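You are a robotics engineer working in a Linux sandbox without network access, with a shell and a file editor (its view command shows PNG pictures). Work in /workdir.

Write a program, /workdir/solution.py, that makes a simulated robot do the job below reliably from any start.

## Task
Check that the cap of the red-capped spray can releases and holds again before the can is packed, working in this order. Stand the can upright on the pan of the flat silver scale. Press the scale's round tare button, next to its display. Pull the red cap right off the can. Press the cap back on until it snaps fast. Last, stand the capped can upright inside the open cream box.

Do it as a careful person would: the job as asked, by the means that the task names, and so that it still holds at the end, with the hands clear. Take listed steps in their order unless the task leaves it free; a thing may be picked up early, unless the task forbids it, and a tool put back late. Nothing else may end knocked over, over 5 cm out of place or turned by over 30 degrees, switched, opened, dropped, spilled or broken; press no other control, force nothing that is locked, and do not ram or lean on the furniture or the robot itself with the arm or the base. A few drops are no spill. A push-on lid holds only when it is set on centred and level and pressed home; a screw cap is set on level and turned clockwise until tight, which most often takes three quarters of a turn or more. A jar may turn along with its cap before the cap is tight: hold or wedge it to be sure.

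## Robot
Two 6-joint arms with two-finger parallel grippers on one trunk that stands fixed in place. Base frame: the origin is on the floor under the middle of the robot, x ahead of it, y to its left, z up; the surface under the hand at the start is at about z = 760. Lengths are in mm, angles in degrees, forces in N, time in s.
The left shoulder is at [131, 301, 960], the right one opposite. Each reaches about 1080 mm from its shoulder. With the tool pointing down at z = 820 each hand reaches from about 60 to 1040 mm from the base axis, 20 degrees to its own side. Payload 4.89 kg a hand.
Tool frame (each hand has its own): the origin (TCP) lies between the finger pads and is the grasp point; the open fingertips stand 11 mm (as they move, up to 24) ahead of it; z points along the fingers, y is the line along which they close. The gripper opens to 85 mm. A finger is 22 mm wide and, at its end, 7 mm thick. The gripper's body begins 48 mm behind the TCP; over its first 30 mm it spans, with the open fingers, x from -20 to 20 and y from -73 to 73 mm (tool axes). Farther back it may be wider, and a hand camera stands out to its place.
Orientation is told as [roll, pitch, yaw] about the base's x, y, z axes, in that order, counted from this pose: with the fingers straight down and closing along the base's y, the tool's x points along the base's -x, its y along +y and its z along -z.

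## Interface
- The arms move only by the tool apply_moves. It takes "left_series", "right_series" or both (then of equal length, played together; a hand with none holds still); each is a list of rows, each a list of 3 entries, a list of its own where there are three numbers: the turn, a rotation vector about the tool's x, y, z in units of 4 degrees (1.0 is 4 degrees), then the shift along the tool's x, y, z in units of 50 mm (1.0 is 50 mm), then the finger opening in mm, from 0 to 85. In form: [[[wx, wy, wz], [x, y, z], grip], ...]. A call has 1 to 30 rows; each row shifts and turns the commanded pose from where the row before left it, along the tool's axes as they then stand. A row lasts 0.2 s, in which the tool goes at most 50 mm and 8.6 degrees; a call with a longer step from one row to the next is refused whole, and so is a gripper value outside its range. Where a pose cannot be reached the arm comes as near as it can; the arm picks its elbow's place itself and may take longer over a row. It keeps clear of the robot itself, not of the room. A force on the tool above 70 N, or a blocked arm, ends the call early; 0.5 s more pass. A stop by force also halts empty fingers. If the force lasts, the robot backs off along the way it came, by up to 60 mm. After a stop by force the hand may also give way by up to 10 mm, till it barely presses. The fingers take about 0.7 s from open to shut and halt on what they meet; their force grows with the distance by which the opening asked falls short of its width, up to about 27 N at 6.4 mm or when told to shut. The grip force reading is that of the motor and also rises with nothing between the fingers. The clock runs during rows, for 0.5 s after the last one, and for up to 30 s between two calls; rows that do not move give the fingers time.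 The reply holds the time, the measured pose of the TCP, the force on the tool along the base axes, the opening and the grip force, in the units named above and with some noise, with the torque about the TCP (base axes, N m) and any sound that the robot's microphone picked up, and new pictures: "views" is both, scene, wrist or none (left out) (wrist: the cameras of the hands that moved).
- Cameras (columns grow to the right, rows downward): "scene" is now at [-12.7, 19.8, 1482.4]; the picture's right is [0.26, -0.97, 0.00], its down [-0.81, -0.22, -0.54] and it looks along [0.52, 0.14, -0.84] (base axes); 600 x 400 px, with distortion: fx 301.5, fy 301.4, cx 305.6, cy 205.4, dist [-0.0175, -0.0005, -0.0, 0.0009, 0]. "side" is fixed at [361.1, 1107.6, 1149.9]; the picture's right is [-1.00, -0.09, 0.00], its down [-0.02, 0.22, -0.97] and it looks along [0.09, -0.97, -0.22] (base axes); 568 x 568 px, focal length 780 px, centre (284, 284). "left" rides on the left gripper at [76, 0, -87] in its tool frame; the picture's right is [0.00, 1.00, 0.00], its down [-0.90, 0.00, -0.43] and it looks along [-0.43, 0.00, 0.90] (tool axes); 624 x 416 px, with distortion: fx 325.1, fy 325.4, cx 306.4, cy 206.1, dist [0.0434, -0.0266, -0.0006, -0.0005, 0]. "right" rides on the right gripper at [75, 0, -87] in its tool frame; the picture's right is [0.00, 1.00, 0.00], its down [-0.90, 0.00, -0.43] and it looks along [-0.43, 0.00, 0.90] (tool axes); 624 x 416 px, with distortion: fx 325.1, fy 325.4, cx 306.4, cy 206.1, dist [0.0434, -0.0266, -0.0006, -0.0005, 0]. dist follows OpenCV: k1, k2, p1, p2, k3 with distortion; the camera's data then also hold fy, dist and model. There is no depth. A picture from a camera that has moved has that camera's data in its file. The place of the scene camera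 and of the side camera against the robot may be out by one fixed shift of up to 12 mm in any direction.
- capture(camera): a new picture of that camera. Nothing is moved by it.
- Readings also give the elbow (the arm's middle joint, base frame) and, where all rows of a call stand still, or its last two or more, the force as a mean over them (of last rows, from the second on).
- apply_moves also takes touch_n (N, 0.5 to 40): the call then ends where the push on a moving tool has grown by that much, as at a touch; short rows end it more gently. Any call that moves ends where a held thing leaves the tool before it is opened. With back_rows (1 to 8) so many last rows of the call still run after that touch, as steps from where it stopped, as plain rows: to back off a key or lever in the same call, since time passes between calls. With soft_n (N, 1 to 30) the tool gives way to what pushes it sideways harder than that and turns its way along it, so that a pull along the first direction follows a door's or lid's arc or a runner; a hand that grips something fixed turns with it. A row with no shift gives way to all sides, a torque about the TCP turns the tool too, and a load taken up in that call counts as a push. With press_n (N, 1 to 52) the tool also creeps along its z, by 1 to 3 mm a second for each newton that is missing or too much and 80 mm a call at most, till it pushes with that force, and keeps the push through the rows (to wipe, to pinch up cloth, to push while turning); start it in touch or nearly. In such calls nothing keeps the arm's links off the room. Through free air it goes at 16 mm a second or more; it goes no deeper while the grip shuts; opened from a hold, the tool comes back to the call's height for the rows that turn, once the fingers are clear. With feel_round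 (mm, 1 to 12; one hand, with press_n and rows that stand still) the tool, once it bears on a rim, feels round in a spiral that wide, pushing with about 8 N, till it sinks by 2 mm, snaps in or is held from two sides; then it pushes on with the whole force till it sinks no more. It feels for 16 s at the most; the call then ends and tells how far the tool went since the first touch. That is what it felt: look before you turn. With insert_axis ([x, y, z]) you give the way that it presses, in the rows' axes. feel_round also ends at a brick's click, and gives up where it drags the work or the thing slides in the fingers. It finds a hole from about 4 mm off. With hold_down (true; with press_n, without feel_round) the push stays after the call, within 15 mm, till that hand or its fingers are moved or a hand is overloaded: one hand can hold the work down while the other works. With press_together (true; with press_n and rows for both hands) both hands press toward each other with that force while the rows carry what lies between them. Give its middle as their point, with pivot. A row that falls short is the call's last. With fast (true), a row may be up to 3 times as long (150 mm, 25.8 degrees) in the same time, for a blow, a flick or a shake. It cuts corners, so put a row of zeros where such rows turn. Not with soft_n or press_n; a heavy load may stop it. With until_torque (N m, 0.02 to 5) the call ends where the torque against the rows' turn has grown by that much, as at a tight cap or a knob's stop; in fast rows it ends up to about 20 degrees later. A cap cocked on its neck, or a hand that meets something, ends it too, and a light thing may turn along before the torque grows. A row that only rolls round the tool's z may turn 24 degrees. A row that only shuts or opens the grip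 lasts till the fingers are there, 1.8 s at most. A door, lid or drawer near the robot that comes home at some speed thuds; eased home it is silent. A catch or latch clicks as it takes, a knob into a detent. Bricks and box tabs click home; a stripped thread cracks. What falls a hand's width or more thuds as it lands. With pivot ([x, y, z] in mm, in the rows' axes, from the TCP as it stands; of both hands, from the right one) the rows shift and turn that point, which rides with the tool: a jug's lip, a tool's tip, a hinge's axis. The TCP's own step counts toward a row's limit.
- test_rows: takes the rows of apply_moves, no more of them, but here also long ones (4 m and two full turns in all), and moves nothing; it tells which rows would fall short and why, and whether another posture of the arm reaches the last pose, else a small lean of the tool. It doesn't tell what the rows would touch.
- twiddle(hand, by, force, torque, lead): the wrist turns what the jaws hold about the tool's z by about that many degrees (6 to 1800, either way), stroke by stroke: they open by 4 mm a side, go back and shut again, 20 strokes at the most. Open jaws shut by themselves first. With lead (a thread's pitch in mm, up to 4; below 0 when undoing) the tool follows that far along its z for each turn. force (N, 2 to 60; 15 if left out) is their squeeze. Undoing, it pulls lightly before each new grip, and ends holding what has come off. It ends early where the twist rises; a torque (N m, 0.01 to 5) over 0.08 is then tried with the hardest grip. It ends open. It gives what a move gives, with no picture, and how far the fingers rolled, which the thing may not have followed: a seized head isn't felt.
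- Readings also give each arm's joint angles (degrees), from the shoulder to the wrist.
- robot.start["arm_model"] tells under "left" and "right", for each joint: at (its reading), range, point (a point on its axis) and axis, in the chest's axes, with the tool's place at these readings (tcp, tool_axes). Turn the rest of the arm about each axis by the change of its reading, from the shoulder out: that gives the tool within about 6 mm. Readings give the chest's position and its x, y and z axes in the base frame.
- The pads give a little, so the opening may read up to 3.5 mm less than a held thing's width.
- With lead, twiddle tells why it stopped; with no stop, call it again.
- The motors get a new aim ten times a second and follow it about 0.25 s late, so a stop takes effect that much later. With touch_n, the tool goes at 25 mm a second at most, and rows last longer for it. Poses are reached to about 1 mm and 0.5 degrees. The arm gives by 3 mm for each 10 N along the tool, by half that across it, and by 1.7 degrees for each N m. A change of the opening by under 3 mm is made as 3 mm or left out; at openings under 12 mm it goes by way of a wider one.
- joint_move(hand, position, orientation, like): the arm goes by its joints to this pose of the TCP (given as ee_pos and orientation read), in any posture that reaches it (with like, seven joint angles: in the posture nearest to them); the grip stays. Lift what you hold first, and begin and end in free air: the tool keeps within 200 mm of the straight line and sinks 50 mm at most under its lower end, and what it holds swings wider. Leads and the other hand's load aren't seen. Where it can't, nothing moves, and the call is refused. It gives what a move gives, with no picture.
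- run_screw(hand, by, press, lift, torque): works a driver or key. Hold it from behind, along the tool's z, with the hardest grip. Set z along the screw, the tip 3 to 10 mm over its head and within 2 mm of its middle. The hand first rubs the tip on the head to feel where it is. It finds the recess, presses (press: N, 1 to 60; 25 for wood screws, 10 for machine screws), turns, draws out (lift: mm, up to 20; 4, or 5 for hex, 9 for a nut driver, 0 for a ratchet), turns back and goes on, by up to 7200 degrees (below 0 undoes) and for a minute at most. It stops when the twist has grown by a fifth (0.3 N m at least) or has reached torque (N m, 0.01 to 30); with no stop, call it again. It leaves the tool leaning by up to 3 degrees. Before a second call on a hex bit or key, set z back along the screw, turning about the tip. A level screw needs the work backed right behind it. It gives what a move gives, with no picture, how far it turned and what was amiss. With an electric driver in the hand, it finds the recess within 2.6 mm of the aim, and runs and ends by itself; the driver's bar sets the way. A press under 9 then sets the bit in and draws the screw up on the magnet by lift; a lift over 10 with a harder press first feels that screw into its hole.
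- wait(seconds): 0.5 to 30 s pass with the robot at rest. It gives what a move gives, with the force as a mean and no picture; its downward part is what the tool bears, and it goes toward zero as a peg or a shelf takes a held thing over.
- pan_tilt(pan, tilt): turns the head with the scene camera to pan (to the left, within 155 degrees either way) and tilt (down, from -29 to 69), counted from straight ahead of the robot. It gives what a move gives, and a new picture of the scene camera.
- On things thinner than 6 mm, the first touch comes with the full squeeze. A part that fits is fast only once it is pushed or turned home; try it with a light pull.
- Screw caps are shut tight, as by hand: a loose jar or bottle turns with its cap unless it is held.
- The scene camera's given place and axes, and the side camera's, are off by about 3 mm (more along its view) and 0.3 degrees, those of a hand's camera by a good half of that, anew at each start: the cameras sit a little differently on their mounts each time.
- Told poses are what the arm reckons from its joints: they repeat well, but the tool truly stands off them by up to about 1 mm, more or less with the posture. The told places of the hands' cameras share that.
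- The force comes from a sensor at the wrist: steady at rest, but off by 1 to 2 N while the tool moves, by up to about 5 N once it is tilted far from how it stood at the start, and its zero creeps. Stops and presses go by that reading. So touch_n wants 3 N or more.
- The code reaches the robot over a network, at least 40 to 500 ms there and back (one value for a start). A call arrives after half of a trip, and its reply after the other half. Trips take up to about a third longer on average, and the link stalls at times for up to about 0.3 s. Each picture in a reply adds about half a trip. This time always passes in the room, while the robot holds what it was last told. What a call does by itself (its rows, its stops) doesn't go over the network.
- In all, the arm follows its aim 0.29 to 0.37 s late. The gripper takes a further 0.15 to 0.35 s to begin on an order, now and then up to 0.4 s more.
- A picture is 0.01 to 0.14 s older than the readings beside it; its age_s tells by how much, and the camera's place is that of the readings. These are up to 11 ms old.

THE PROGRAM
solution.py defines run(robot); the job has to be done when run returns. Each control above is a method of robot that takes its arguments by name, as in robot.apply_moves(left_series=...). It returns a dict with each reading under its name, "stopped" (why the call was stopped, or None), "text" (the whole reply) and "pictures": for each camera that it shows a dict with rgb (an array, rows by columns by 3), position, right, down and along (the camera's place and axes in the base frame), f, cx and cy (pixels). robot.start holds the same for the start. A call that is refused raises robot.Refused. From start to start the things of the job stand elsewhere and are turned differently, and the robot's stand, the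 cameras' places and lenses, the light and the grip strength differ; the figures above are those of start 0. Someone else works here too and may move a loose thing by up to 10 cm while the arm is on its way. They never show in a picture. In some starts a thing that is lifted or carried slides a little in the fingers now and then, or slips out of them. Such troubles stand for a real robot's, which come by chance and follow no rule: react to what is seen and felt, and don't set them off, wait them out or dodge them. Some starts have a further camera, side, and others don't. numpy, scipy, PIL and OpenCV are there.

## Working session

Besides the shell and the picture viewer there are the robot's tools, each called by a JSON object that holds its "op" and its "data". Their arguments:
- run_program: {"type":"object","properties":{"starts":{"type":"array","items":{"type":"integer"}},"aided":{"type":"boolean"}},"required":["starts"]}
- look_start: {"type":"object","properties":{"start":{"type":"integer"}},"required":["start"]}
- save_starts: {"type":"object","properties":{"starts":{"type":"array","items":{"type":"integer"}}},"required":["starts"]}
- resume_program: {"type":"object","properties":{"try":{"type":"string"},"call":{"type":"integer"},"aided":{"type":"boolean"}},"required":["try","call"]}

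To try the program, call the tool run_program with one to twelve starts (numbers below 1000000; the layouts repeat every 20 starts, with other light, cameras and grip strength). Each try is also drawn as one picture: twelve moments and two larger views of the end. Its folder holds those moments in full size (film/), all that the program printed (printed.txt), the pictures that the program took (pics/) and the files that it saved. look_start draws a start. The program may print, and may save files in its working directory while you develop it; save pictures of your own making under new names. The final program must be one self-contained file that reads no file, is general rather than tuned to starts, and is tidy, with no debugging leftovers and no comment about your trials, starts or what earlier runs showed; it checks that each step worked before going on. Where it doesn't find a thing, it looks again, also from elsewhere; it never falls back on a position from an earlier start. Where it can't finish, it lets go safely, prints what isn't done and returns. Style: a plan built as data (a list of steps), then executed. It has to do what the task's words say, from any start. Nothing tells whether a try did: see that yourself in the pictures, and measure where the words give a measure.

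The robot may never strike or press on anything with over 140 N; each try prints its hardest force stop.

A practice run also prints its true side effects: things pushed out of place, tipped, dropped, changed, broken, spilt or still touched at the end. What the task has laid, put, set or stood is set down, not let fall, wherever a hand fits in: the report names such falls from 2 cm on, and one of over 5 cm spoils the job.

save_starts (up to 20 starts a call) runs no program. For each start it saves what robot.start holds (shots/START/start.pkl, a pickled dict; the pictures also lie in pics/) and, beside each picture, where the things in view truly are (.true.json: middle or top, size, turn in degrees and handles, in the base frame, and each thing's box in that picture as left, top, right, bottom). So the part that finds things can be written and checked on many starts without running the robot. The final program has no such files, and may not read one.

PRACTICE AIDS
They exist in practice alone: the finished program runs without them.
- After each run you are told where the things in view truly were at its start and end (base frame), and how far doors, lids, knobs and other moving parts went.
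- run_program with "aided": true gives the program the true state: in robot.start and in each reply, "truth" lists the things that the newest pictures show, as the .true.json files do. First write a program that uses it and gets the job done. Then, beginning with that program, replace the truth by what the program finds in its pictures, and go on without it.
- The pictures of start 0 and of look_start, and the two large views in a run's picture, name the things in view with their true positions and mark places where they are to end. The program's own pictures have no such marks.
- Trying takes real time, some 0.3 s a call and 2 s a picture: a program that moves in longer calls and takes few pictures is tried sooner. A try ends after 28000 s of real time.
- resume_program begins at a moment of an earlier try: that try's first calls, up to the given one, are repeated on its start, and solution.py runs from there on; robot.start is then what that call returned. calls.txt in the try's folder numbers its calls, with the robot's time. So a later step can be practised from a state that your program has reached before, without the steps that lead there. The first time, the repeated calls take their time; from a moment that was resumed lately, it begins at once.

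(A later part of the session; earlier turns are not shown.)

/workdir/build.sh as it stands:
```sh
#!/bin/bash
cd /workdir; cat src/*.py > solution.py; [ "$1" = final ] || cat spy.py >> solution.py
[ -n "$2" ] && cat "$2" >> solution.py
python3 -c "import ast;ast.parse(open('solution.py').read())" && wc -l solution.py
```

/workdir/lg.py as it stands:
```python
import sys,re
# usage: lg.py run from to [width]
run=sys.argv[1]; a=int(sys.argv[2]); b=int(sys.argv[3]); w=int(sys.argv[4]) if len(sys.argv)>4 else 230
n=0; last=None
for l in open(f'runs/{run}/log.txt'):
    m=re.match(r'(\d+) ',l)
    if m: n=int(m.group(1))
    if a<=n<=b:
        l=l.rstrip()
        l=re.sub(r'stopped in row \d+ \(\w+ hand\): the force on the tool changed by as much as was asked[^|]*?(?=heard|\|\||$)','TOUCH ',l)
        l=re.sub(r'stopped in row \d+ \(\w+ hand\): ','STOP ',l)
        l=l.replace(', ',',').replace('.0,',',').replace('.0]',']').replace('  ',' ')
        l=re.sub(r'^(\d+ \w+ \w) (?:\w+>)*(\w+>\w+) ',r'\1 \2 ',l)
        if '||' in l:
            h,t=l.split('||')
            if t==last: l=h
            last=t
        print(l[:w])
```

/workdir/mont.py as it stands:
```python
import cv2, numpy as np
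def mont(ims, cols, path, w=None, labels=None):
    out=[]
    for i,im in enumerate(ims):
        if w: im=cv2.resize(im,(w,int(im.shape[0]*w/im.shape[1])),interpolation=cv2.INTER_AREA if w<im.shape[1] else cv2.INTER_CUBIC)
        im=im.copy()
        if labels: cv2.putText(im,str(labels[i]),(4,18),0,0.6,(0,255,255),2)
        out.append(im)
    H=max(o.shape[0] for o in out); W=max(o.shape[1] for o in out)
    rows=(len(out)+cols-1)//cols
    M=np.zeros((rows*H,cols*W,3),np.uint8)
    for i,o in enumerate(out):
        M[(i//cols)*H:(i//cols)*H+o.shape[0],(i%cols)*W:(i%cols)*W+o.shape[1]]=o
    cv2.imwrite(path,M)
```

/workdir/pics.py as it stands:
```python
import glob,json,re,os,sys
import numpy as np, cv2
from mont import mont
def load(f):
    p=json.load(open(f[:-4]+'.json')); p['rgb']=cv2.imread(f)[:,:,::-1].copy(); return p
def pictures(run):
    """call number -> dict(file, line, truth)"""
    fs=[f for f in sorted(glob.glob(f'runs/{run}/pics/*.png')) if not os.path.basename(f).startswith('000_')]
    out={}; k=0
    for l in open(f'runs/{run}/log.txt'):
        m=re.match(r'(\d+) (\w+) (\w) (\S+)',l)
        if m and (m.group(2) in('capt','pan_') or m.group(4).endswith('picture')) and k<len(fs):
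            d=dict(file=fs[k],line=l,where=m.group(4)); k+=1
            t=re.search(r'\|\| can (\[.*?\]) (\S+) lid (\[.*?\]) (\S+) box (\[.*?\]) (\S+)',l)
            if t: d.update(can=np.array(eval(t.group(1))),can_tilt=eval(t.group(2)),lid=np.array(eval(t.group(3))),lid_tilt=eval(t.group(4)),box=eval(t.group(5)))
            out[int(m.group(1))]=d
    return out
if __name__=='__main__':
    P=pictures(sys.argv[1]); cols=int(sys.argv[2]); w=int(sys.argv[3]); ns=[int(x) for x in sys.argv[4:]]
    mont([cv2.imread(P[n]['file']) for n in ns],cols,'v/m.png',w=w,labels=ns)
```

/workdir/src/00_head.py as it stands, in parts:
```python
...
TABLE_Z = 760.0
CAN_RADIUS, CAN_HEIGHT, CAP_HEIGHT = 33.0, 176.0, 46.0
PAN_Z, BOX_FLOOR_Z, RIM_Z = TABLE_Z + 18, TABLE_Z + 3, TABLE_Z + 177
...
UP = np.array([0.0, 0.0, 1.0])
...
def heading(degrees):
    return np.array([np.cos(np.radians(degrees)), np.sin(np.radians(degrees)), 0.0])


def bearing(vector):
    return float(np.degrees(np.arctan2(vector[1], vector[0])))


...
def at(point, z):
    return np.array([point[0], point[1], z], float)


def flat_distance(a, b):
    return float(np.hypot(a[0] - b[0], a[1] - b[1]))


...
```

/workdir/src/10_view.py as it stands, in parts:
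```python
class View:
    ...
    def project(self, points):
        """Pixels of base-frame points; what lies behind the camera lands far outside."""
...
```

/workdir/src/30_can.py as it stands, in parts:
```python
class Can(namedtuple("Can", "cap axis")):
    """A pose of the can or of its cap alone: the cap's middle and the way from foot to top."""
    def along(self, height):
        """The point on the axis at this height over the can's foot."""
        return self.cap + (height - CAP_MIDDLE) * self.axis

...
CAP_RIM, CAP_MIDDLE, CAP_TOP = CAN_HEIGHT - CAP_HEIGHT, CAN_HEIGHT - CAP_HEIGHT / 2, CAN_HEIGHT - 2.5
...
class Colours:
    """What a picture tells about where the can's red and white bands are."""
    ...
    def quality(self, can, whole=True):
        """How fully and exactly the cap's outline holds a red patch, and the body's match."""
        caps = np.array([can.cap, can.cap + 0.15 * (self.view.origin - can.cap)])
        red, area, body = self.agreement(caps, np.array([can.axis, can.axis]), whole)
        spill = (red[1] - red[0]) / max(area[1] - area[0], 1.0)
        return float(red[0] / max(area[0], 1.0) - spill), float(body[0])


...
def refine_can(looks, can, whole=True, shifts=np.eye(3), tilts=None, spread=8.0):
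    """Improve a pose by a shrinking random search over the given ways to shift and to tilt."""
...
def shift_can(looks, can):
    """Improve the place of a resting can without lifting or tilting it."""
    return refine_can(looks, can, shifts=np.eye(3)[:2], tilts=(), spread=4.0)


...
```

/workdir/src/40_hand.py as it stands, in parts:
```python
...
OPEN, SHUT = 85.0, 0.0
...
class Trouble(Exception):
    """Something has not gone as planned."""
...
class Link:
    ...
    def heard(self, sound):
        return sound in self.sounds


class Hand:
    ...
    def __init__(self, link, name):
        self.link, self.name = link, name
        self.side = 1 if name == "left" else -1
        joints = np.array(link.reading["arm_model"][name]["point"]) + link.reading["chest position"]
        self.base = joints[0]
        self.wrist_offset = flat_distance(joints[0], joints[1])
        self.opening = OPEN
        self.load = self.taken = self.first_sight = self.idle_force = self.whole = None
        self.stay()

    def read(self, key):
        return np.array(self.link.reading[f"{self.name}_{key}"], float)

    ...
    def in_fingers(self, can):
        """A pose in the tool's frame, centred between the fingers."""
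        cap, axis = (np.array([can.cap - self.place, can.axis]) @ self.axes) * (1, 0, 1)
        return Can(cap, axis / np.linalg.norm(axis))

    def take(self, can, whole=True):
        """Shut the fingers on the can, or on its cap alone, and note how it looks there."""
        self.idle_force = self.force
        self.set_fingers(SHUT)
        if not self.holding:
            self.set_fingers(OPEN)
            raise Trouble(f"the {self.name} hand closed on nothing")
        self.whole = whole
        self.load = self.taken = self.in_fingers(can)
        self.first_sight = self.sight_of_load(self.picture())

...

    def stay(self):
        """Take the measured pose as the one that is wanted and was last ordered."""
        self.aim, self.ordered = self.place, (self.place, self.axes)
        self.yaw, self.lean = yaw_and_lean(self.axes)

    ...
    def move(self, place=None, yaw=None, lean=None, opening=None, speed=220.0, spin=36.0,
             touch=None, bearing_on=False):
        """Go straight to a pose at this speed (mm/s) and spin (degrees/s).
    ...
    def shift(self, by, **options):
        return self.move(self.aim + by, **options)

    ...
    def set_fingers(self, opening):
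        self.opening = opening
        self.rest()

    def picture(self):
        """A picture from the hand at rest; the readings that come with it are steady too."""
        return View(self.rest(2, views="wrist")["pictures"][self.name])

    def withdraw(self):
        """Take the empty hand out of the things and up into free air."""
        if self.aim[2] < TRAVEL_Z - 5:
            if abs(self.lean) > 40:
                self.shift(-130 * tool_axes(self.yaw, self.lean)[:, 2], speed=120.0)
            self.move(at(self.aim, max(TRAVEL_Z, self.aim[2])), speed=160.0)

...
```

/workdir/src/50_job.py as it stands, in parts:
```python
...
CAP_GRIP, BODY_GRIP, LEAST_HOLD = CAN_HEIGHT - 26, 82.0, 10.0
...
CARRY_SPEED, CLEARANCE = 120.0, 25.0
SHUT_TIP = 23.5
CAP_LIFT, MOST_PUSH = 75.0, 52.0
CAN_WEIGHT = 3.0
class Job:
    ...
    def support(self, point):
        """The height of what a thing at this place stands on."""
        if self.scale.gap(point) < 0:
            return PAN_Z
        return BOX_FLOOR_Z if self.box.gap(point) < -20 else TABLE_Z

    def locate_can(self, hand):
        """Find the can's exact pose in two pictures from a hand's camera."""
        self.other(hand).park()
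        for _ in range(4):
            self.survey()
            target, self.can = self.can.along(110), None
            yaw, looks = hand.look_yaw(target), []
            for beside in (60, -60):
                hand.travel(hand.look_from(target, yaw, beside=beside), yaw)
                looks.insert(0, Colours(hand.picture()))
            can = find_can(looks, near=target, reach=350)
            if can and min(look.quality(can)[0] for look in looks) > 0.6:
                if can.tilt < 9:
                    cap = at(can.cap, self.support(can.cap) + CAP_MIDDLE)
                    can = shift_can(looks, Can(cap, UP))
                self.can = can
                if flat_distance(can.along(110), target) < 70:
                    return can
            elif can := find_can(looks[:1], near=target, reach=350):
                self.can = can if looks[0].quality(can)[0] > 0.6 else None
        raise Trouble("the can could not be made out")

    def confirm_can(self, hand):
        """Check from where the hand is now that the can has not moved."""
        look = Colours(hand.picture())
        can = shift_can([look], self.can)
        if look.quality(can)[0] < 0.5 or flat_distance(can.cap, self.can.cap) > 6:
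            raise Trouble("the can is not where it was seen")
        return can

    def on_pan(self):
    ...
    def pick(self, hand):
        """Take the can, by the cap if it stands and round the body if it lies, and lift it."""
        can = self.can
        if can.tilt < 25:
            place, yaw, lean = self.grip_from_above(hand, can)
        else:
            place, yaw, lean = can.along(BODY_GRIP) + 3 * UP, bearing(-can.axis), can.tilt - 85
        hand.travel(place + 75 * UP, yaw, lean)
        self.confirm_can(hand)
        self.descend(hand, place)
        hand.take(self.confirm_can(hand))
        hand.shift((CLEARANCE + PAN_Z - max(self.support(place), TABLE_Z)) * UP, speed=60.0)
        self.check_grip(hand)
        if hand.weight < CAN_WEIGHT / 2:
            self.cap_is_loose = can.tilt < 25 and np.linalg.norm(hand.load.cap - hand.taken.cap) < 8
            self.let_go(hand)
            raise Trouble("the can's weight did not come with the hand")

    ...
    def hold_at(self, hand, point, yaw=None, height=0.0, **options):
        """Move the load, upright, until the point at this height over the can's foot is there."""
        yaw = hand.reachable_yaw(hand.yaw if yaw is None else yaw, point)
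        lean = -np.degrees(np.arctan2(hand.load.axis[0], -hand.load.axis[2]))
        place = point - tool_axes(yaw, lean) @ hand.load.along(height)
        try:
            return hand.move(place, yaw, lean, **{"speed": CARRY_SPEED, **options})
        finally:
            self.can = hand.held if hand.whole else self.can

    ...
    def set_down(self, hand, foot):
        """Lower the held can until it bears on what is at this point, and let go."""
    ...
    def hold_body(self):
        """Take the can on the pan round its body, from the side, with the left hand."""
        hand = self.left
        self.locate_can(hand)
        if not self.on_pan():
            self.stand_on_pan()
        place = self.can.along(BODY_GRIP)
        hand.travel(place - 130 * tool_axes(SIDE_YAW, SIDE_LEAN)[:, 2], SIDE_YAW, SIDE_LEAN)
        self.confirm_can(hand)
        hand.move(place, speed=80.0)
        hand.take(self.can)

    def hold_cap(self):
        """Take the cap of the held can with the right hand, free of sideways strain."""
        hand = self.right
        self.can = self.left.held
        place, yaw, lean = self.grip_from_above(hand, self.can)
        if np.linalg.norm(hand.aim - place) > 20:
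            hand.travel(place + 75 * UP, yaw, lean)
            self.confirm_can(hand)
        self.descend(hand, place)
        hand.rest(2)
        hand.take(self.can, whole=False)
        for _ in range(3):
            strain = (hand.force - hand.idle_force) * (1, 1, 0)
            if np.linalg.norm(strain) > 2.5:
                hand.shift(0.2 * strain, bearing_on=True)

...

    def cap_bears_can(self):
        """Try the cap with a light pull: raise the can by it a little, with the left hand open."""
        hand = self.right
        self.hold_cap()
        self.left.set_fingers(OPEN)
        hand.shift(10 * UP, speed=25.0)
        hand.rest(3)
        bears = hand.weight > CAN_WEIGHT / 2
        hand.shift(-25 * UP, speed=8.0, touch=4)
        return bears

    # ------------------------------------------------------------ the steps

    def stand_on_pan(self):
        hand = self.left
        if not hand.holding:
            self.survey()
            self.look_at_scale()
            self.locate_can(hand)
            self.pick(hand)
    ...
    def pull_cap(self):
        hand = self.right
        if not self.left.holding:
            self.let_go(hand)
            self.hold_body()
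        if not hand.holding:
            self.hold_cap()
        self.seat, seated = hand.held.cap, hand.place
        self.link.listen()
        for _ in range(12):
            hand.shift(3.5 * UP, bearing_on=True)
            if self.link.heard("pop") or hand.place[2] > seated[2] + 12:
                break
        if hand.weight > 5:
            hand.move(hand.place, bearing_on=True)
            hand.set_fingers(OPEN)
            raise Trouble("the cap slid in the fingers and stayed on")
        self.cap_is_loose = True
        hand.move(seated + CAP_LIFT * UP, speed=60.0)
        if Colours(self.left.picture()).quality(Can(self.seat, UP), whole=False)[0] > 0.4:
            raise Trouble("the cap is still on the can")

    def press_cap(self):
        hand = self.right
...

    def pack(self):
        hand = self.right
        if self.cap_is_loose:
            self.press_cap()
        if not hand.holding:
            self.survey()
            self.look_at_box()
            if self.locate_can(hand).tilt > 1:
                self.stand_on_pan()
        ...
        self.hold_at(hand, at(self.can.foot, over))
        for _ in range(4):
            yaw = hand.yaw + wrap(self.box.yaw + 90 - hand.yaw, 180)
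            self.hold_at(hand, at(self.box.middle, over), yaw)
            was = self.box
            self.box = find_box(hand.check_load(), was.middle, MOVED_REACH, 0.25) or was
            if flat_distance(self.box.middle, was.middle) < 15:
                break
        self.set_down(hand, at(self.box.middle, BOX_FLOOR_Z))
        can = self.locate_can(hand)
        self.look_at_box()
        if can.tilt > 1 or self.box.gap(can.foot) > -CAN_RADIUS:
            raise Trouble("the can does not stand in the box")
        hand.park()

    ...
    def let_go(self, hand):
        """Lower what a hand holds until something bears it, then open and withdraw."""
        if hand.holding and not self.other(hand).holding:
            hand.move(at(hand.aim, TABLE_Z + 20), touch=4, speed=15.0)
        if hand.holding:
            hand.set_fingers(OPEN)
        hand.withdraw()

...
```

```bash
cd /workdir && python3 lg.py 006_start5 11 48 200; echo; python3 lg.py 006_start1 66 86 170; echo;  python3 lg.py 006_start8 101 108 170
```

```text
11 appl l picture>rest t23 [539.7,91.8,985.8] [0.2,-0.1,-34.4] F [0.2,0.9,0.1] g 85.2 0.0 || can [538,94,841] 0 lid [538,94,913] 0 box [520,-194] 69.0
   = refine_can xy Can[539.8,93.2,913] ax[0,0,1] [[0.93,0.38]]
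12 appl l pick>descend t27 [540,92.5,909.9] [0.1,-0.1,-34.4] F [0,0.3,0.1] g 85.2 0.1 
13 appl l picture>rest t28 [540,92.5,910] [0.2,-0.1,-34.4] F [-0.2,0.3,0] g 85.2 0.0 
   = refine_can xy Can[540.2,92.8,913] ax[0,0,1] [[0.88,0.54]]
14 appl l set_fingers>rest t30 [540.4,93,910.3] [0,0,-34.2] F [0,0.8,0.1] g 65.6 32.7 || can [538,94,841] 0 lid [538,93,913] 0 box [520,-194] 69.0
15 appl l picture>rest t32 [540.4,93,910.3] [0,0,-34.2] F [0.2,0.8,0.4] g 65.6 32.8 
   = refine_can Can[539.3,93.3,911.4] ax[-0.01,0.01,1] [[0.97,0.67]]
16 appl l stand_on_pan>pick t34 [540,92.7,952.5] [0,0,-34.2] F [0.2,0.4,-3.7] g 65.6 32.7 || can [538,94,883] 0 lid [538,93,955] 0 box [520,-194] 69.0
17 appl l picture>rest t35 [540.1,92.7,952.3] [0,0,-34.2] F [0.1,0.6,-3.7] g 65.6 32.6 
   = refine_can Can[538.7,93.3,954.5] ax[-0.01,0.01,1] [[0.96,0.67]]
18 appl l stand_on_pan>hold_at t39 [568.6,268.2,952.8] [-0.1,0,0] F [-0.1,0.1,-3.1] g 65.6 32.6 || can [566,267,884] 0 lid [566,267,956] 0 box [520,-194] 69.0
19 appl l picture>rest t40 [568.6,268.2,952.8] [-0.1,0,0] F [-0.3,0.1,-3.2] g 65.6 32.5 
   = refine_can Can[568,267.2,960.3] ax[0.16,0,0.99] [[0.92,0.46]]
20 appl l set_down>hold_at t42 [569.4,268.6,934.9] [0,-9.7,0.3] F [0.1,-0.1,-2.7] g 65.6 32.5 || can [578,268,866] 10 lid [566,268,937] 10 box [520,-194] 69.0
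21 appl l set_down>hold_at t44 [569.7,268.8,931.9] [0,-9.7,0.3] F [0.4,0.2,-2.1] g 65.6 33.2 TOUCH || can [578,268,863] 9 lid [567,268,934] 9 box [520,-194] 69.0
22 appl l picture>rest t45 [569.8,268.8,931.9] [0,-9.6,0.3] F [0.2,0.5,-2.8] g 65.6 32.2 
   = refine_can Can[570.5,267.4,941.6] ax[0.21,0,0.98] [[0.84,0.47]]
23 appl l set_down>hold_at t46 [569.1,268.8,960.7] [0.1,-22.6,0.3] F [0.1,0,-3.3] g 65.6 32.7 || can [593,268,896] 22 lid [566,268,962] 22 box [520,-194] 69.0
!! stand the can on the scale's pan: the can did not come to rest where it should
24 wait l regroup t49 [569,268.8,960.5] [0.1,-22.6,0.3] F [0.2,0.1,-3.4] g 65.6 32.4 
25 appl l stand_on_pan>hold_at t50 [570.6,267.9,944.9] [0.1,-22.6,0.3] F [0.4,0.4,-2.4] g 65.6 32.8 || can [594,267,880] 22 lid [567,267,947] 22 box [520,-194] 69.0
26 appl l picture>rest t52 [570.4,267.8,944.3] [0.1,-22.6,0.3] F [0.9,0.1,-2.7] g 65.6 32.0 || can [595,267,879] 22 lid [567,267,946] 22 box [520,-194] 69.0
   = refine_can Can[571.9,267,951.7] ax[0.14,-0,0.99] [[0.78,0.44]]
27 appl l set_down>hold_at t53 [568.5,269.1,933.6] [-0.3,-31.4,0.4] F [0.3,0,-2.6] g 65.6 32.4 || can [602,268,873] 31 lid [565,268,935] 31 box [520,-194] 69.0
28 appl l set_down>hold_at t56 [569.2,269.2,925] [-0.3,-31.5,0.4] F [0.5,0,-1.7] g 65.6 32.2 TOUCH || can [603,268,864] 31 lid [566,268,926] 31 box [520,-194] 69.0
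29 appl l picture>rest t57 [569.1,269.3,925] [-0.3,-31.4,0.4] F [0.5,0.2,-2.3] g 65.6 32.5 || can [603,268,864] 31 lid [565,268,926] 31 box [520,-194] 69.0
   = refine_can Can[566.7,268.1,935.7] ax[-0.01,0,1] [[0.8,0.4]]
30 appl l set_fingers>rest t58 [569.1,269.2,925.1] [0.3,-31.4,0.1] F [0.1,0.2,0.2] g 85.2 0.1 heard: thud || can [549,269,811] 90 lid [477,270,811] 90 box [520,-194] 69.0
31 appl l set_down>withdraw t60 [568.5,269,1029.9] [-0.3,-31.4,0.4] F [0.4,0.6,-0.3] g 85.2 0.1 
32 appl l locate_can>travel t62 [533.7,343.2,1079.6] [0.1,-0.1,-16.7] F [0.2,0.2,-0.1] g 85.2 0.0 
33 appl l picture>rest t63 [533.9,343.1,1079.7] [0.2,-0.1,-16.6] F [0,-0.1,-0.3] g 85.2 0.0 
34 appl l locate_can>travel t65 [497.9,227.1,1080.1] [0.3,0,-16.6] F [-0.3,0.3,-0.5] g 85.2 0.0 
35 appl l picture>rest t66 [497.9,227.2,1080.2] [0.2,0,-16.6] F [-0.1,0.5,-0.6] g 85.2 0.1 
   = find_can Can[477.8,268.6,807.6] ax[-1,0.01,0.04] [[0.85,0.94],[0.9,0.95]]
!! stand the can on the scale's pan: the can does not stand on the pan
36 wait l regroup t71 [498,227.2,1080.2] [0.2,0,-16.6] F [0.1,0.5,-0.6] g 85.2 0.0 
37 appl l look_at_scale>travel t72 [464.1,267.7,1029.3] [-0.2,0.2,0.4] F [0.7,0.4,0] g 85.2 0.1 
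38 appl l picture>rest t74 [464.2,267.7,1029.4] [-0.1,0.2,0.3] F [0.8,0.5,0.2] g 85.2 0.0 
   = find_scale Flat(551.5,268.3,0.2 s0.94)
39 appl l locate_can>travel t75 [446.3,356.2,1080.2] [-0.4,-0.4,-18.4] F [-0.4,0.5,0.2] g 85.2 0.2 
40 appl l picture>rest t76 [446.4,356,1080.1] [-0.3,-0.2,-18.4] F [-0.4,0.1,0.2] g 85.2 0.0 
41 appl l locate_can>travel t78 [410.2,241.4,1080.1] [0.3,0.1,-18.4] F [-0.2,1,-0.2] g 85.2 0.1 
42 appl l picture>rest t79 [410.1,241.4,1080.1] [0.1,0,-18.4] F [-0.1,1.3,-0.3] g 85.2 0.1 
   = find_can Can[481,267.6,803.8] ax[-1,0.01,0.02] [[0.86,0.93],[0.83,0.94]]
43 appl l pick>travel t83 [551.7,267.5,1030.1] [0.2,-3.5,-0.1] F [-0.3,0.5,0.1] g 85.2 0.0 
44 appl l pick>travel t85 [553,267,879.8] [-0.3,-4.1,-0.6] F [0.2,0.2,0.1] g 85.2 0.0 
45 appl l picture>rest t86 [552.9,267,879.9] [-0.3,-4.1,-0.6] F [0.3,0.2,-0.3] g 85.2 0.0 
   = refine_can xy Can[485.6,269.6,803.8] ax[-1,0.01,0.02] [[0.92,0.93]]
46 appl l pick>descend t90 [551.6,267,805.6] [0.2,-4,-0.6] F [0,0.9,0.7] g 85.2 0.0 
47 appl l picture>rest t91 [551.6,267,805.6] [0.2,-4,-0.6] F [-0.2,0.5,0.6] g 85.2 0.0 
   = refine_can xy Can[487.8,272.8,803.8] ax[-1,0.01,0.02] [[0.92,0.24]]
!! stand the can on the scale's pan: the can is not where it was seen
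48 appl l regroup>withdraw t94 [552,267,1029.7] [0.2,-4,-0.6] F [0.3,0.4,-0.2] g 85.2 0.1 

66 appl r press_cap t140 [520.3,325.5,928.1] [0,-9.7,58.2] F [-0.5,-0.7,16] g 66.0 25.9 || can [519,323,859] 0 lid [519,324,932] 0 box [552,-168] 6.0
67 appl r press_cap t142 [520.1,325.7,924.1] [0.1,-9.7,58.2] F [-0.4,0.4,14.8] g 65.5 25.7 
68 appl r press_cap t143 [520.4,325.7,922.2] [0.1,-9.6,58] F [-1,-0.8,15.7] g 65.5 25.2 
69 appl r press_cap t145 [520.4,325.8,922.1] [0.1,-9.6,58] F [-2.7,-2.7,21.5] g 65.5 25.4 
70 appl r press_cap t146 [520.4,325.8,921.9] [0,-9.8,58] F [-2.5,-3.3,25.5] g 65.5 26.3 || can [519,323,859] 0 lid [520,324,932] 0 box [552,-168] 6.0
71 appl r press_cap t148 [520.4,325.8,920.6] [0,-9.9,58.1] F [-4.5,-5.7,29.5] g 66.0 25.6 heard: snap || can [519,323,859] 0 lid [519,323,931] 0 box [552,-168] 6.0
72 appl r press_cap t150 [520.7,326,920.9] [-0.1,-9.6,58.1] F [-0.8,-1.6,3.3] g 65.5 25.7 || can [520,324,859] 0 lid [520,324,931] 0 box [552,-168] 6.0
73 appl r set_fingers>rest t151 [520.9,325.8,920] [-0.1,-9.6,58.1] F [-0.3,0.2,0.4] g 85.2 0.0 || can [519,323,859] 0 lid [519,323,931] 0 box [552,-168] 6.0
74 appl r hold_cap>descend t152 [519.6,325,927.8] [0.1,-8.9,58.6] F [-0.6,0,0.3] g 85.2 0.1 
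75 appl r hold_cap>rest t154 [519.6,325,928.2] [0.1,-8.9,58.6] F [-0.5,0.2,0.1] g 85.2 0.0 
76 appl r set_fingers>rest t156 [519.9,324.8,928.9] [0,-8.9,58.6] F [0.6,-0.1,0] g 65.5 25.1 
77 appl r picture>rest t157 [519.9,324.8,928.9] [0,-8.9,58.6] F [0.6,0,0.1] g 65.5 26.0 
   = refine_can Can[517.8,318.9,932.3] ax[-0.01,-0.02,1] [[0.97,0]]
78 appl l set_fingers>rest t159 [519.7,325.3,859.8] [-0.6,84.9,74.4] F [1.6,1.7,3.4] g 85.2 0.0 
79 appl r press_cap>cap_bears_can t161 [519,324.6,938.8] [0.3,-9.6,58.1] F [-1.2,1.5,1.1] g 65.5 25.6 || can [519,325,859] 1 lid [519,324,931] 1 box [552,-168] 6.0
80 appl r cap_bears_can>rest t163 [519,324.6,938.8] [0.3,-9.6,58.1] F [-0.6,1.1,0.9] g 65.5 25.7 
81 appl r press_cap>cap_bears_can t164 [518.9,325,938.8] [0.1,-9.5,58.1] F [-0.9,0.7,-0.6] g 65.5 25.7 TOUCH || can [519,325,859] 1 lid [519,325,931] 1 box [552,-168] 6.0
82 appl l press_cap>withdraw t166 [553,450,870.6] [-0.6,84.9,74.4] F [1.9,1.5,3.4] g 85.2 0.1 
83 appl l press_cap>withdraw t168 [553.3,450.1,1030.9] [-0.6,84.8,74.4] F [1.4,1.9,2.3] g 85.2 0.2 
84 appl r press_cap>let_go t169 [518.8,325.4,938.7] [0,-9.5,58.1] F [-0.5,0.4,-1.9] g 65.5 26.1 TOUCH || can [518,326,859] 0 lid [519,325,931] 0 box [552,-168] 6.0
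85 appl r set_fingers>rest t171 [518.8,325.4,938.7] [0,-9.5,58.1] F [-0.4,0.5,0.2] g 85.2 0.2 || can [518,326,859] 0 lid [518,326,931] 0 box [552,-168] 6.0
86 appl r let_go>withdraw t172 [518.9,325.1,1029.4] [0,-9.5,58.1] F [-0.5,-0.1,-0.4] g 85.2 0.0 
!! press the cap back on: the cap does not hold

101 appl r pack>hold_at t212 [599.5,-347.4,1120.3] [-0.1,-1,9.5] F [0.6,0.1,-3.4] g 64.7 23.9 || can [596,-348,1050] 0 lid [596,-348,1122] 0 box [596,-349] 99.0
102 appl r picture>rest t213 [599.8,-347.5,1120.4] [-0.1,-1,9.5] F [0.5,0,-3.4] g 64.7 23.5 
   = refine_can Can[596.6,-347.1,1129.1] ax[0.06,0.01,1] [[0.95,0.45]]
   = find_box Flat(599.2,-347.6,99.2 s0.46)
103 appl r set_down>hold_at t222 [600.4,-347.2,925.4] [0.4,-5.6,9] F [0.8,-0.1,-3] g 64.7 23.1 || can [602,-346,855] 5 lid [596,-348,927] 5 box [596,-349] 99.0
104 appl r set_down>hold_at t224 [599.6,-347,917.3] [-0.2,-5.9,9.1] F [0.4,0.2,-1.6] g 64.7 24.2 TOUCH || can [602,-347,847] 5 lid [596,-347,919] 5 box [596,-349] 99.0
105 appl r picture>rest t226 [599.7,-347.1,917.3] [-0.2,-5.9,9.1] F [0.1,0,-2] g 64.7 23.7 
   = refine_can Can[596.1,-346.4,922.8] ax[-0.1,-0.01,0.99] [[0.96,0.48]]
106 appl r set_fingers>rest t227 [599.7,-347.1,917.3] [-0.2,-5.9,9.1] F [0.3,-0.4,0.6] g 84.8 0.1 || can [612,-345,844] 0 lid [612,-345,916] 0 box [596,-349] 99.0
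107 appl r set_down>withdraw t229 [599.6,-347.1,1029.4] [-0.3,-6,9.1] F [0,0,-0.2] g 84.8 0.0 
108 appl r locate_can>travel t230 [528.4,-296.7,1080.7] [0.4,0.1,7.9] F [0.5,0.3,-0.6] g 84.8 0.0 
```

```bash
cd /workdir && python3 pics.py 006_start5 3 500 19 22 40 42 45 47
```

```text
Traceback (most recent call last):
  File "/workdir/pics.py", line 20, in <module>
    mont([cv2.imread(P[n]['file']) for n in ns],cols,'v/m.png',w=w,labels=ns)
                     ~^^^
KeyError: 19
```

View /workdir/v/m.png

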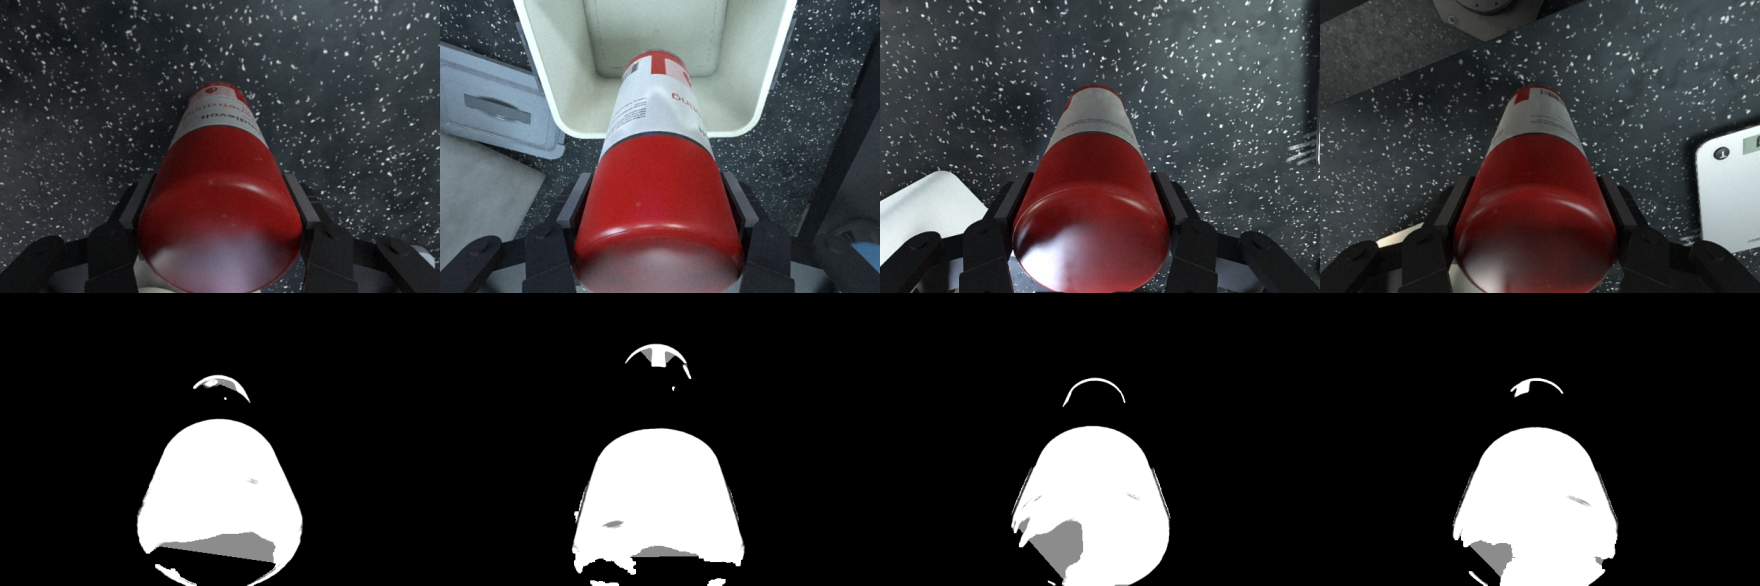

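```bash
cd /workdir && sed -i "s/m.group(4).endswith('picture')/'picture' in m.group(4)/" pics.py && python3 pics.py 006_start5 3 500 19 22 40 42 45 47
```

```text
(no output)
```

View /workdir/v/m.png

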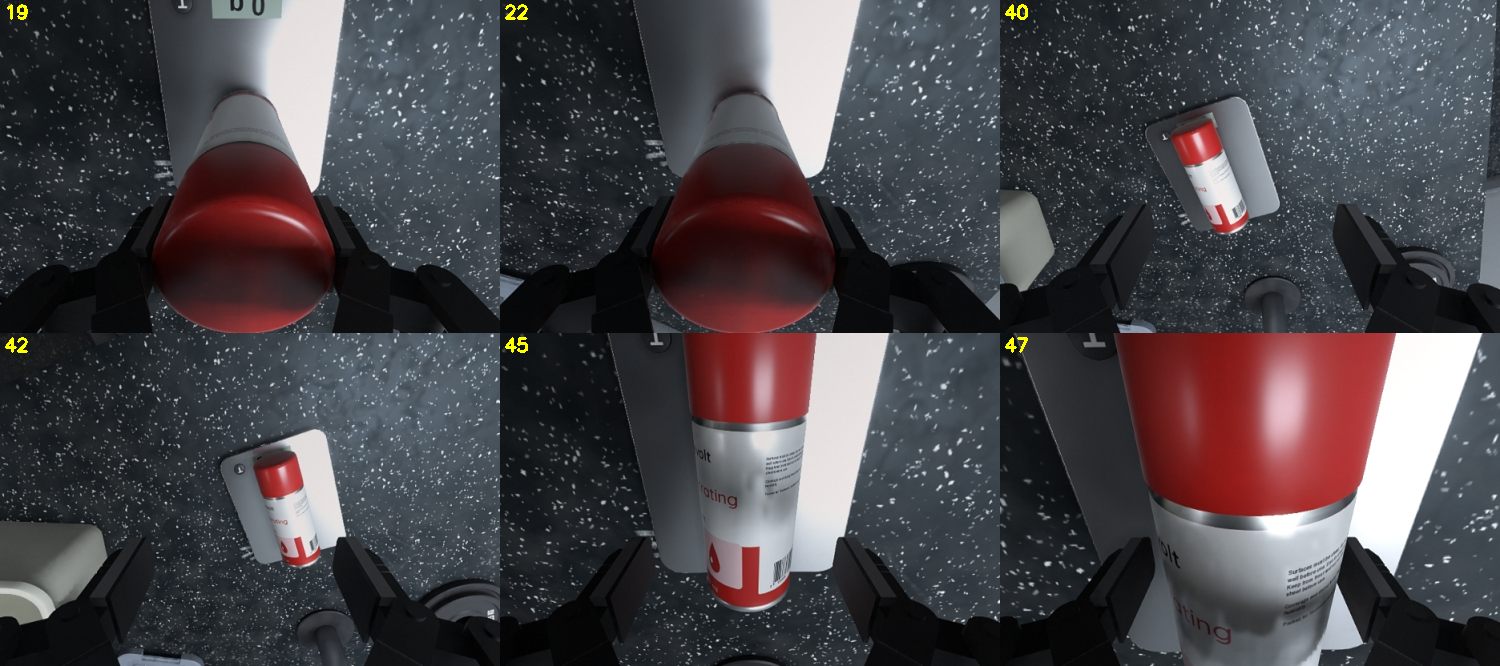

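```bash
cd /workdir && python3 - <<'E'
s=open('src/40_hand.py').read()
a=s.index('    def take(self'); b=s.index('    def stay(self)')
s=s[:a]+'''    def take(self, can):
        """Shut the fingers on the can or on its cap, and note how it looks there."""
        self.idle_force = self.force
        self.set_fingers(SHUT)
        if not self.holding:
            self.set_fingers(OPEN)
            raise Trouble(f"the {self.name} hand closed on nothing")
        self.load = self.taken = self.in_fingers(can)
        self.first_sight = self.sight_of_cap(self.picture())

    def sight_of_cap(self, view):
        """Where the picture shows the held cap's middle, in the tool's frame; None if it doesn't."""
        look = Colours(view, last_row=view.project(self.place)[1])
        seen = refine_can([look], self.held, whole=False, tilts=(), spread=6.0)
        return self.in_fingers(seen).cap if look.quality(seen, whole=False)[0] > 0.6 else None

    def check_load(self):
        """Look whether the load has slid in the fingers; give the picture."""
        view = self.picture()
        if not self.holding:
            raise Trouble(f"the {self.name} hand lost what it held")
        sight = self.sight_of_cap(view)
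        if sight is not None:
            slid = sight - (self.taken.cap if self.first_sight is None else self.first_sight)
            self.load = Can(self.taken.cap + slid * (np.linalg.norm(slid) > 3), self.taken.axis)
        return view

'''+s[b:]
s=s.replace("self.idle_force = self.whole = None","self.idle_force = None")
open('src/40_hand.py','w').write(s)

s=open('src/50_job.py').read()
s=s.replace('''                if can.tilt < 9:
                    cap = at(can.cap, self.support(can.cap) + CAP_MIDDLE)
                    can = shift_can(looks, Can(cap, UP))
                self.can = can
''','''                self.can = can = self.at_rest(looks, can)
''')
s=s.replace('''    def locate_can(self, hand):''','''    def at_rest(self, looks, can):
        """Sharpen a pose that is nearly upright or nearly flat by setting it on its support."""
        ground = self.support(can.along(BODY_GRIP))
        if can.tilt < 9:
            return shift_can(looks, Can(at(can.cap, ground + CAP_MIDDLE), UP))
        if abs(can.tilt - 90) < 4:
            return shift_can(looks, Can(at(can.cap, ground + CAN_RADIUS), heading(bearing(can.axis))))
        return can

    def locate_can(self, hand):''')
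s=s.replace('''        if look.quality(can)[0] < 0.5 or flat_distance(can.cap, self.can.cap) > 6:
            raise Trouble("the can is not where it was seen")
        return can
''','''        moved = can.cap - self.can.cap
        if look.quality(can)[0] < 0.5 or np.linalg.norm(moved - (moved @ can.axis) * can.axis / 2) > 10:
            raise Trouble("the can is not where it was seen")
''')
s=s.replace("        hand.take(self.confirm_can(hand))\n","        self.confirm_can(hand)\n        hand.take(can)\n")
s=s.replace("(CLEARANCE + PAN_Z - max(self.support(place), TABLE_Z))","(PAN_Z + CLEARANCE - self.support(place))")
s=s.replace("self.can = hand.held if hand.whole else self.can","self.can = self.can if self.cap_is_loose else hand.held")
s=s.replace("hand.take(self.can, whole=False)","hand.take(self.can)")
a=s.index('    def cap_bears_can('); b=s.index('    # ------------------------------------------------------------ the steps')
s=s[:a]+'''    def cap_holds(self):
        """Try the cap with a light pull."""
        hand = self.right
        for _ in range(12):
            hand.shift(0.7 * UP, bearing_on=True)
            if hand.weight > LIGHT_PULL or self.link.heard("pop"):
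                break
        return hand.weight > LIGHT_PULL and not self.link.heard("pop")

'''+s[b:]
a=s.index('''        hand.move(hand.place, bearing_on=True)
        hand.set_fingers(OPEN)
        if not self.link.heard("snap")'''); b=s.index('    def pack(')
s=s[:a]+'''        hand.move(hand.place, bearing_on=True)
        self.cap_is_loose = not (self.link.heard("snap") and self.cap_holds())
        hand.set_fingers(OPEN)
        if self.cap_is_loose:
            raise Trouble("the cap has not snapped fast")
        hand.withdraw()
        self.let_go(self.left)

'''+s[b:]
s=s.replace("CAP_LIFT, MOST_PUSH = 75.0, 52.0","CAP_LIFT, MOST_PUSH, LIGHT_PULL = 75.0, 52.0, 2.0")
s=s.replace('''        self.let_go(self.left)

    def pack''','''        self.left.set_fingers(OPEN)
        self.left.withdraw()

    def pack''')
s=s.replace('''        self.set_down(hand, at(self.box.middle, BOX_FLOOR_Z))
''','''        if self.hold_at(hand, at(self.box.middle, RIM_Z - 15), touch=5):
            self.hold_at(hand, at(self.can.foot, over))
            raise Trouble("the can met something at the box's rim")
        self.hold_at(hand, at(self.box.middle, BOX_FLOOR_Z + CLEARANCE + 10))
        self.set_down(hand, at(self.box.middle, BOX_FLOOR_Z))
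''')
open('src/50_job.py','w').write(s)
E
./build.sh dev
```

```text
1241 solution.py
```

{"op": "resume_program", "data": {"try": "runs/006_start5", "call": 31, "aided": true}}

```text
start 5: the program ran to its end; ended at 287 s after 109 calls; force stops 0; side effects: none; picture: runs/007_start5/film.png
truly, at the start (base frame, mm): penetrating oil can middle [538.0, 94.0, 841.0], turned -7.0 degrees; kitchen scale pan top [568.0, 270.0, 778.0], turned -90.0 degrees; kitchen scale tare button middle [464.0, 215.0, 779.0], slid to -0.0 (shut 0.0, open 2.0); A-marked box top [520.0, -194.0, 763.0], turned 69.0 degrees; A-marked box rear latch middle [571.0, -63.0, 911.0], turned to 165.0 degrees (shut 0.0, open 165.0); grey latch tongue middle [575.0, -54.0, 904.0], turned to 0.0 degrees (shut 0.0, open 20.0); A-marked box front latch middle [469.0, -325.0, 911.0], turned to 165.0 degrees (shut 0.0, open 165.0); A-marked box middle [520.0, -194.0, 848.0], turned 69.0 degrees; grey latch tongue middle [465.0, -334.0, 904.0], turned to 0.0 degrees (shut 0.0, open 20.0); lid middle [538.0, 94.0, 913.0], turned -7.0 degrees; kitchen scale middle [550.0, 270.0, 769.0], turned -90.0 degrees; loading pin middle [890.0, 270.0, 855.0], turned -70.0 degrees
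truly, at the end (base frame, mm): penetrating oil can middle [525.0, -194.0, 844.0], turned 28.0 degrees; kitchen scale pan top [568.0, 270.0, 778.0], turned -90.0 degrees; kitchen scale tare button middle [464.0, 215.0, 779.0], slid to -0.0 (shut 0.0, open 2.0); grey latch tongue middle [465.0, -334.0, 904.0], turned to 0.0 degrees (shut 0.0, open 20.0); A-marked box front latch middle [469.0, -325.0, 911.0], turned to 165.0 degrees (shut 0.0, open 165.0); lid middle [525.0, -194.0, 916.0], turned 28.0 degrees
truly, parts that move: kitchen scale tare button slides from 0 (shut) to 2 (open) mm: -0 at the start, -0 to 1 on the way, -0 at the end; A-marked box rear latch turns from 0 (shut) to 165 (open) degrees: 165 at the start, 165 to 165 on the way, 165 at the end; grey latch tongue turns from 0 (shut) to 20 (open) degrees: 0 at the start, 0 to 0 on the way, 0 at the end; A-marked box front latch turns from 0 (shut) to 165 (open) degrees: 165 at the start, 165 to 165 on the way, 165 at the end; grey latch tongue turns from 0 (shut) to 20 (open) degrees: 0 at the start, 0 to 0 on the way, 0 at the end; grey latch tongue turns from 0 (shut) to 20 (open) degrees: 0 at the start, 0 to 0 on the way, 0 at the end; grey strap end turns from 0 (shut) to 33 (open) degrees: -0 at the start, -0 to -0 on the way, -0 at the end; collar grip turns from 0 (shut) to 40 (open) degrees: -0 at the start, -0 to -0 on the way, -0 at the end
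Done: the capped can stands in the box.
```

{"op": "resume_program", "data": {"try": "runs/003_start1", "call": 10, "aided": true}}

```text
start 1: the program ran to its end; ended at 304 s after 134 calls; force stops 0; side effects: none; picture: runs/008_start1/film.png
truly, at the start (base frame, mm): penetrating oil can middle [305.0, -101.0, 841.0], turned 124.0 degrees; kitchen scale pan top [518.0, 320.0, 778.0], turned -90.0 degrees; kitchen scale tare button middle [414.0, 265.0, 779.0], slid to -0.0 (shut 0.0, open 2.0); A-marked box top [552.0, -168.0, 763.0], turned 6.0 degrees; A-marked box front latch middle [412.0, -184.0, 911.0], turned to 165.0 degrees (shut 0.0, open 165.0); grey latch tongue middle [403.0, -185.0, 904.0], turned to 0.0 degrees (shut 0.0, open 20.0); A-marked box rear latch middle [692.0, -152.0, 911.0], turned to 165.0 degrees (shut 0.0, open 165.0); grey latch tongue middle [701.0, -151.0, 904.0], turned to 0.0 degrees (shut 0.0, open 20.0); A-marked box middle [552.0, -168.0, 848.0], turned 6.0 degrees; lid middle [305.0, -101.0, 913.0], turned 124.0 degrees; kitchen scale middle [500.0, 320.0, 769.0], turned -90.0 degrees; loading pin middle [840.0, 320.0, 855.0], turned -70.0 degrees
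truly, at the end (base frame, mm): penetrating oil can middle [549.0, -169.0, 844.0], turned -19.0 degrees; kitchen scale pan top [518.0, 320.0, 778.0], turned -90.0 degrees; kitchen scale tare button middle [414.0, 265.0, 779.0], slid to -0.0 (shut 0.0, open 2.0); A-marked box front latch middle [412.0, -184.0, 911.0], turned to 165.0 degrees (shut 0.0, open 165.0); grey latch tongue middle [403.0, -185.0, 904.0], turned to 0.0 degrees (shut 0.0, open 20.0); kitchen scale middle [500.0, 320.0, 769.0], turned -90.0 degrees
truly, parts that move: kitchen scale tare button slides from 0 (shut) to 2 (open) mm: -0 at the start, -0 to 1.1 on the way, -0 at the end; A-marked box front latch turns from 0 (shut) to 165 (open) degrees: 165 at the start, 165 to 165 on the way, 165 at the end; grey latch tongue turns from 0 (shut) to 20 (open) degrees: 0 at the start, 0 to 0 on the way, 0 at the end; A-marked box rear latch turns from 0 (shut) to 165 (open) degrees: 165 at the start, 165 to 165 on the way, 165 at the end; grey latch tongue turns from 0 (shut) to 20 (open) degrees: 0 at the start, 0 to 0 on the way, 0 at the end; grey latch tongue turns from 0 (shut) to 20 (open) degrees: 0 at the start, 0 to 0 on the way, 0 at the end; grey strap end turns from 0 (shut) to 33 (open) degrees: -0 at the start, -0 to -0 on the way, -0 at the end; A-marked box lid handle slides from 0 (shut) to 22 (open) mm: -0 at the start, -0 to -0 on the way, -0 at the end
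stand the can in the box: the right hand lost what it held
Done: the capped can stands in the box.
```

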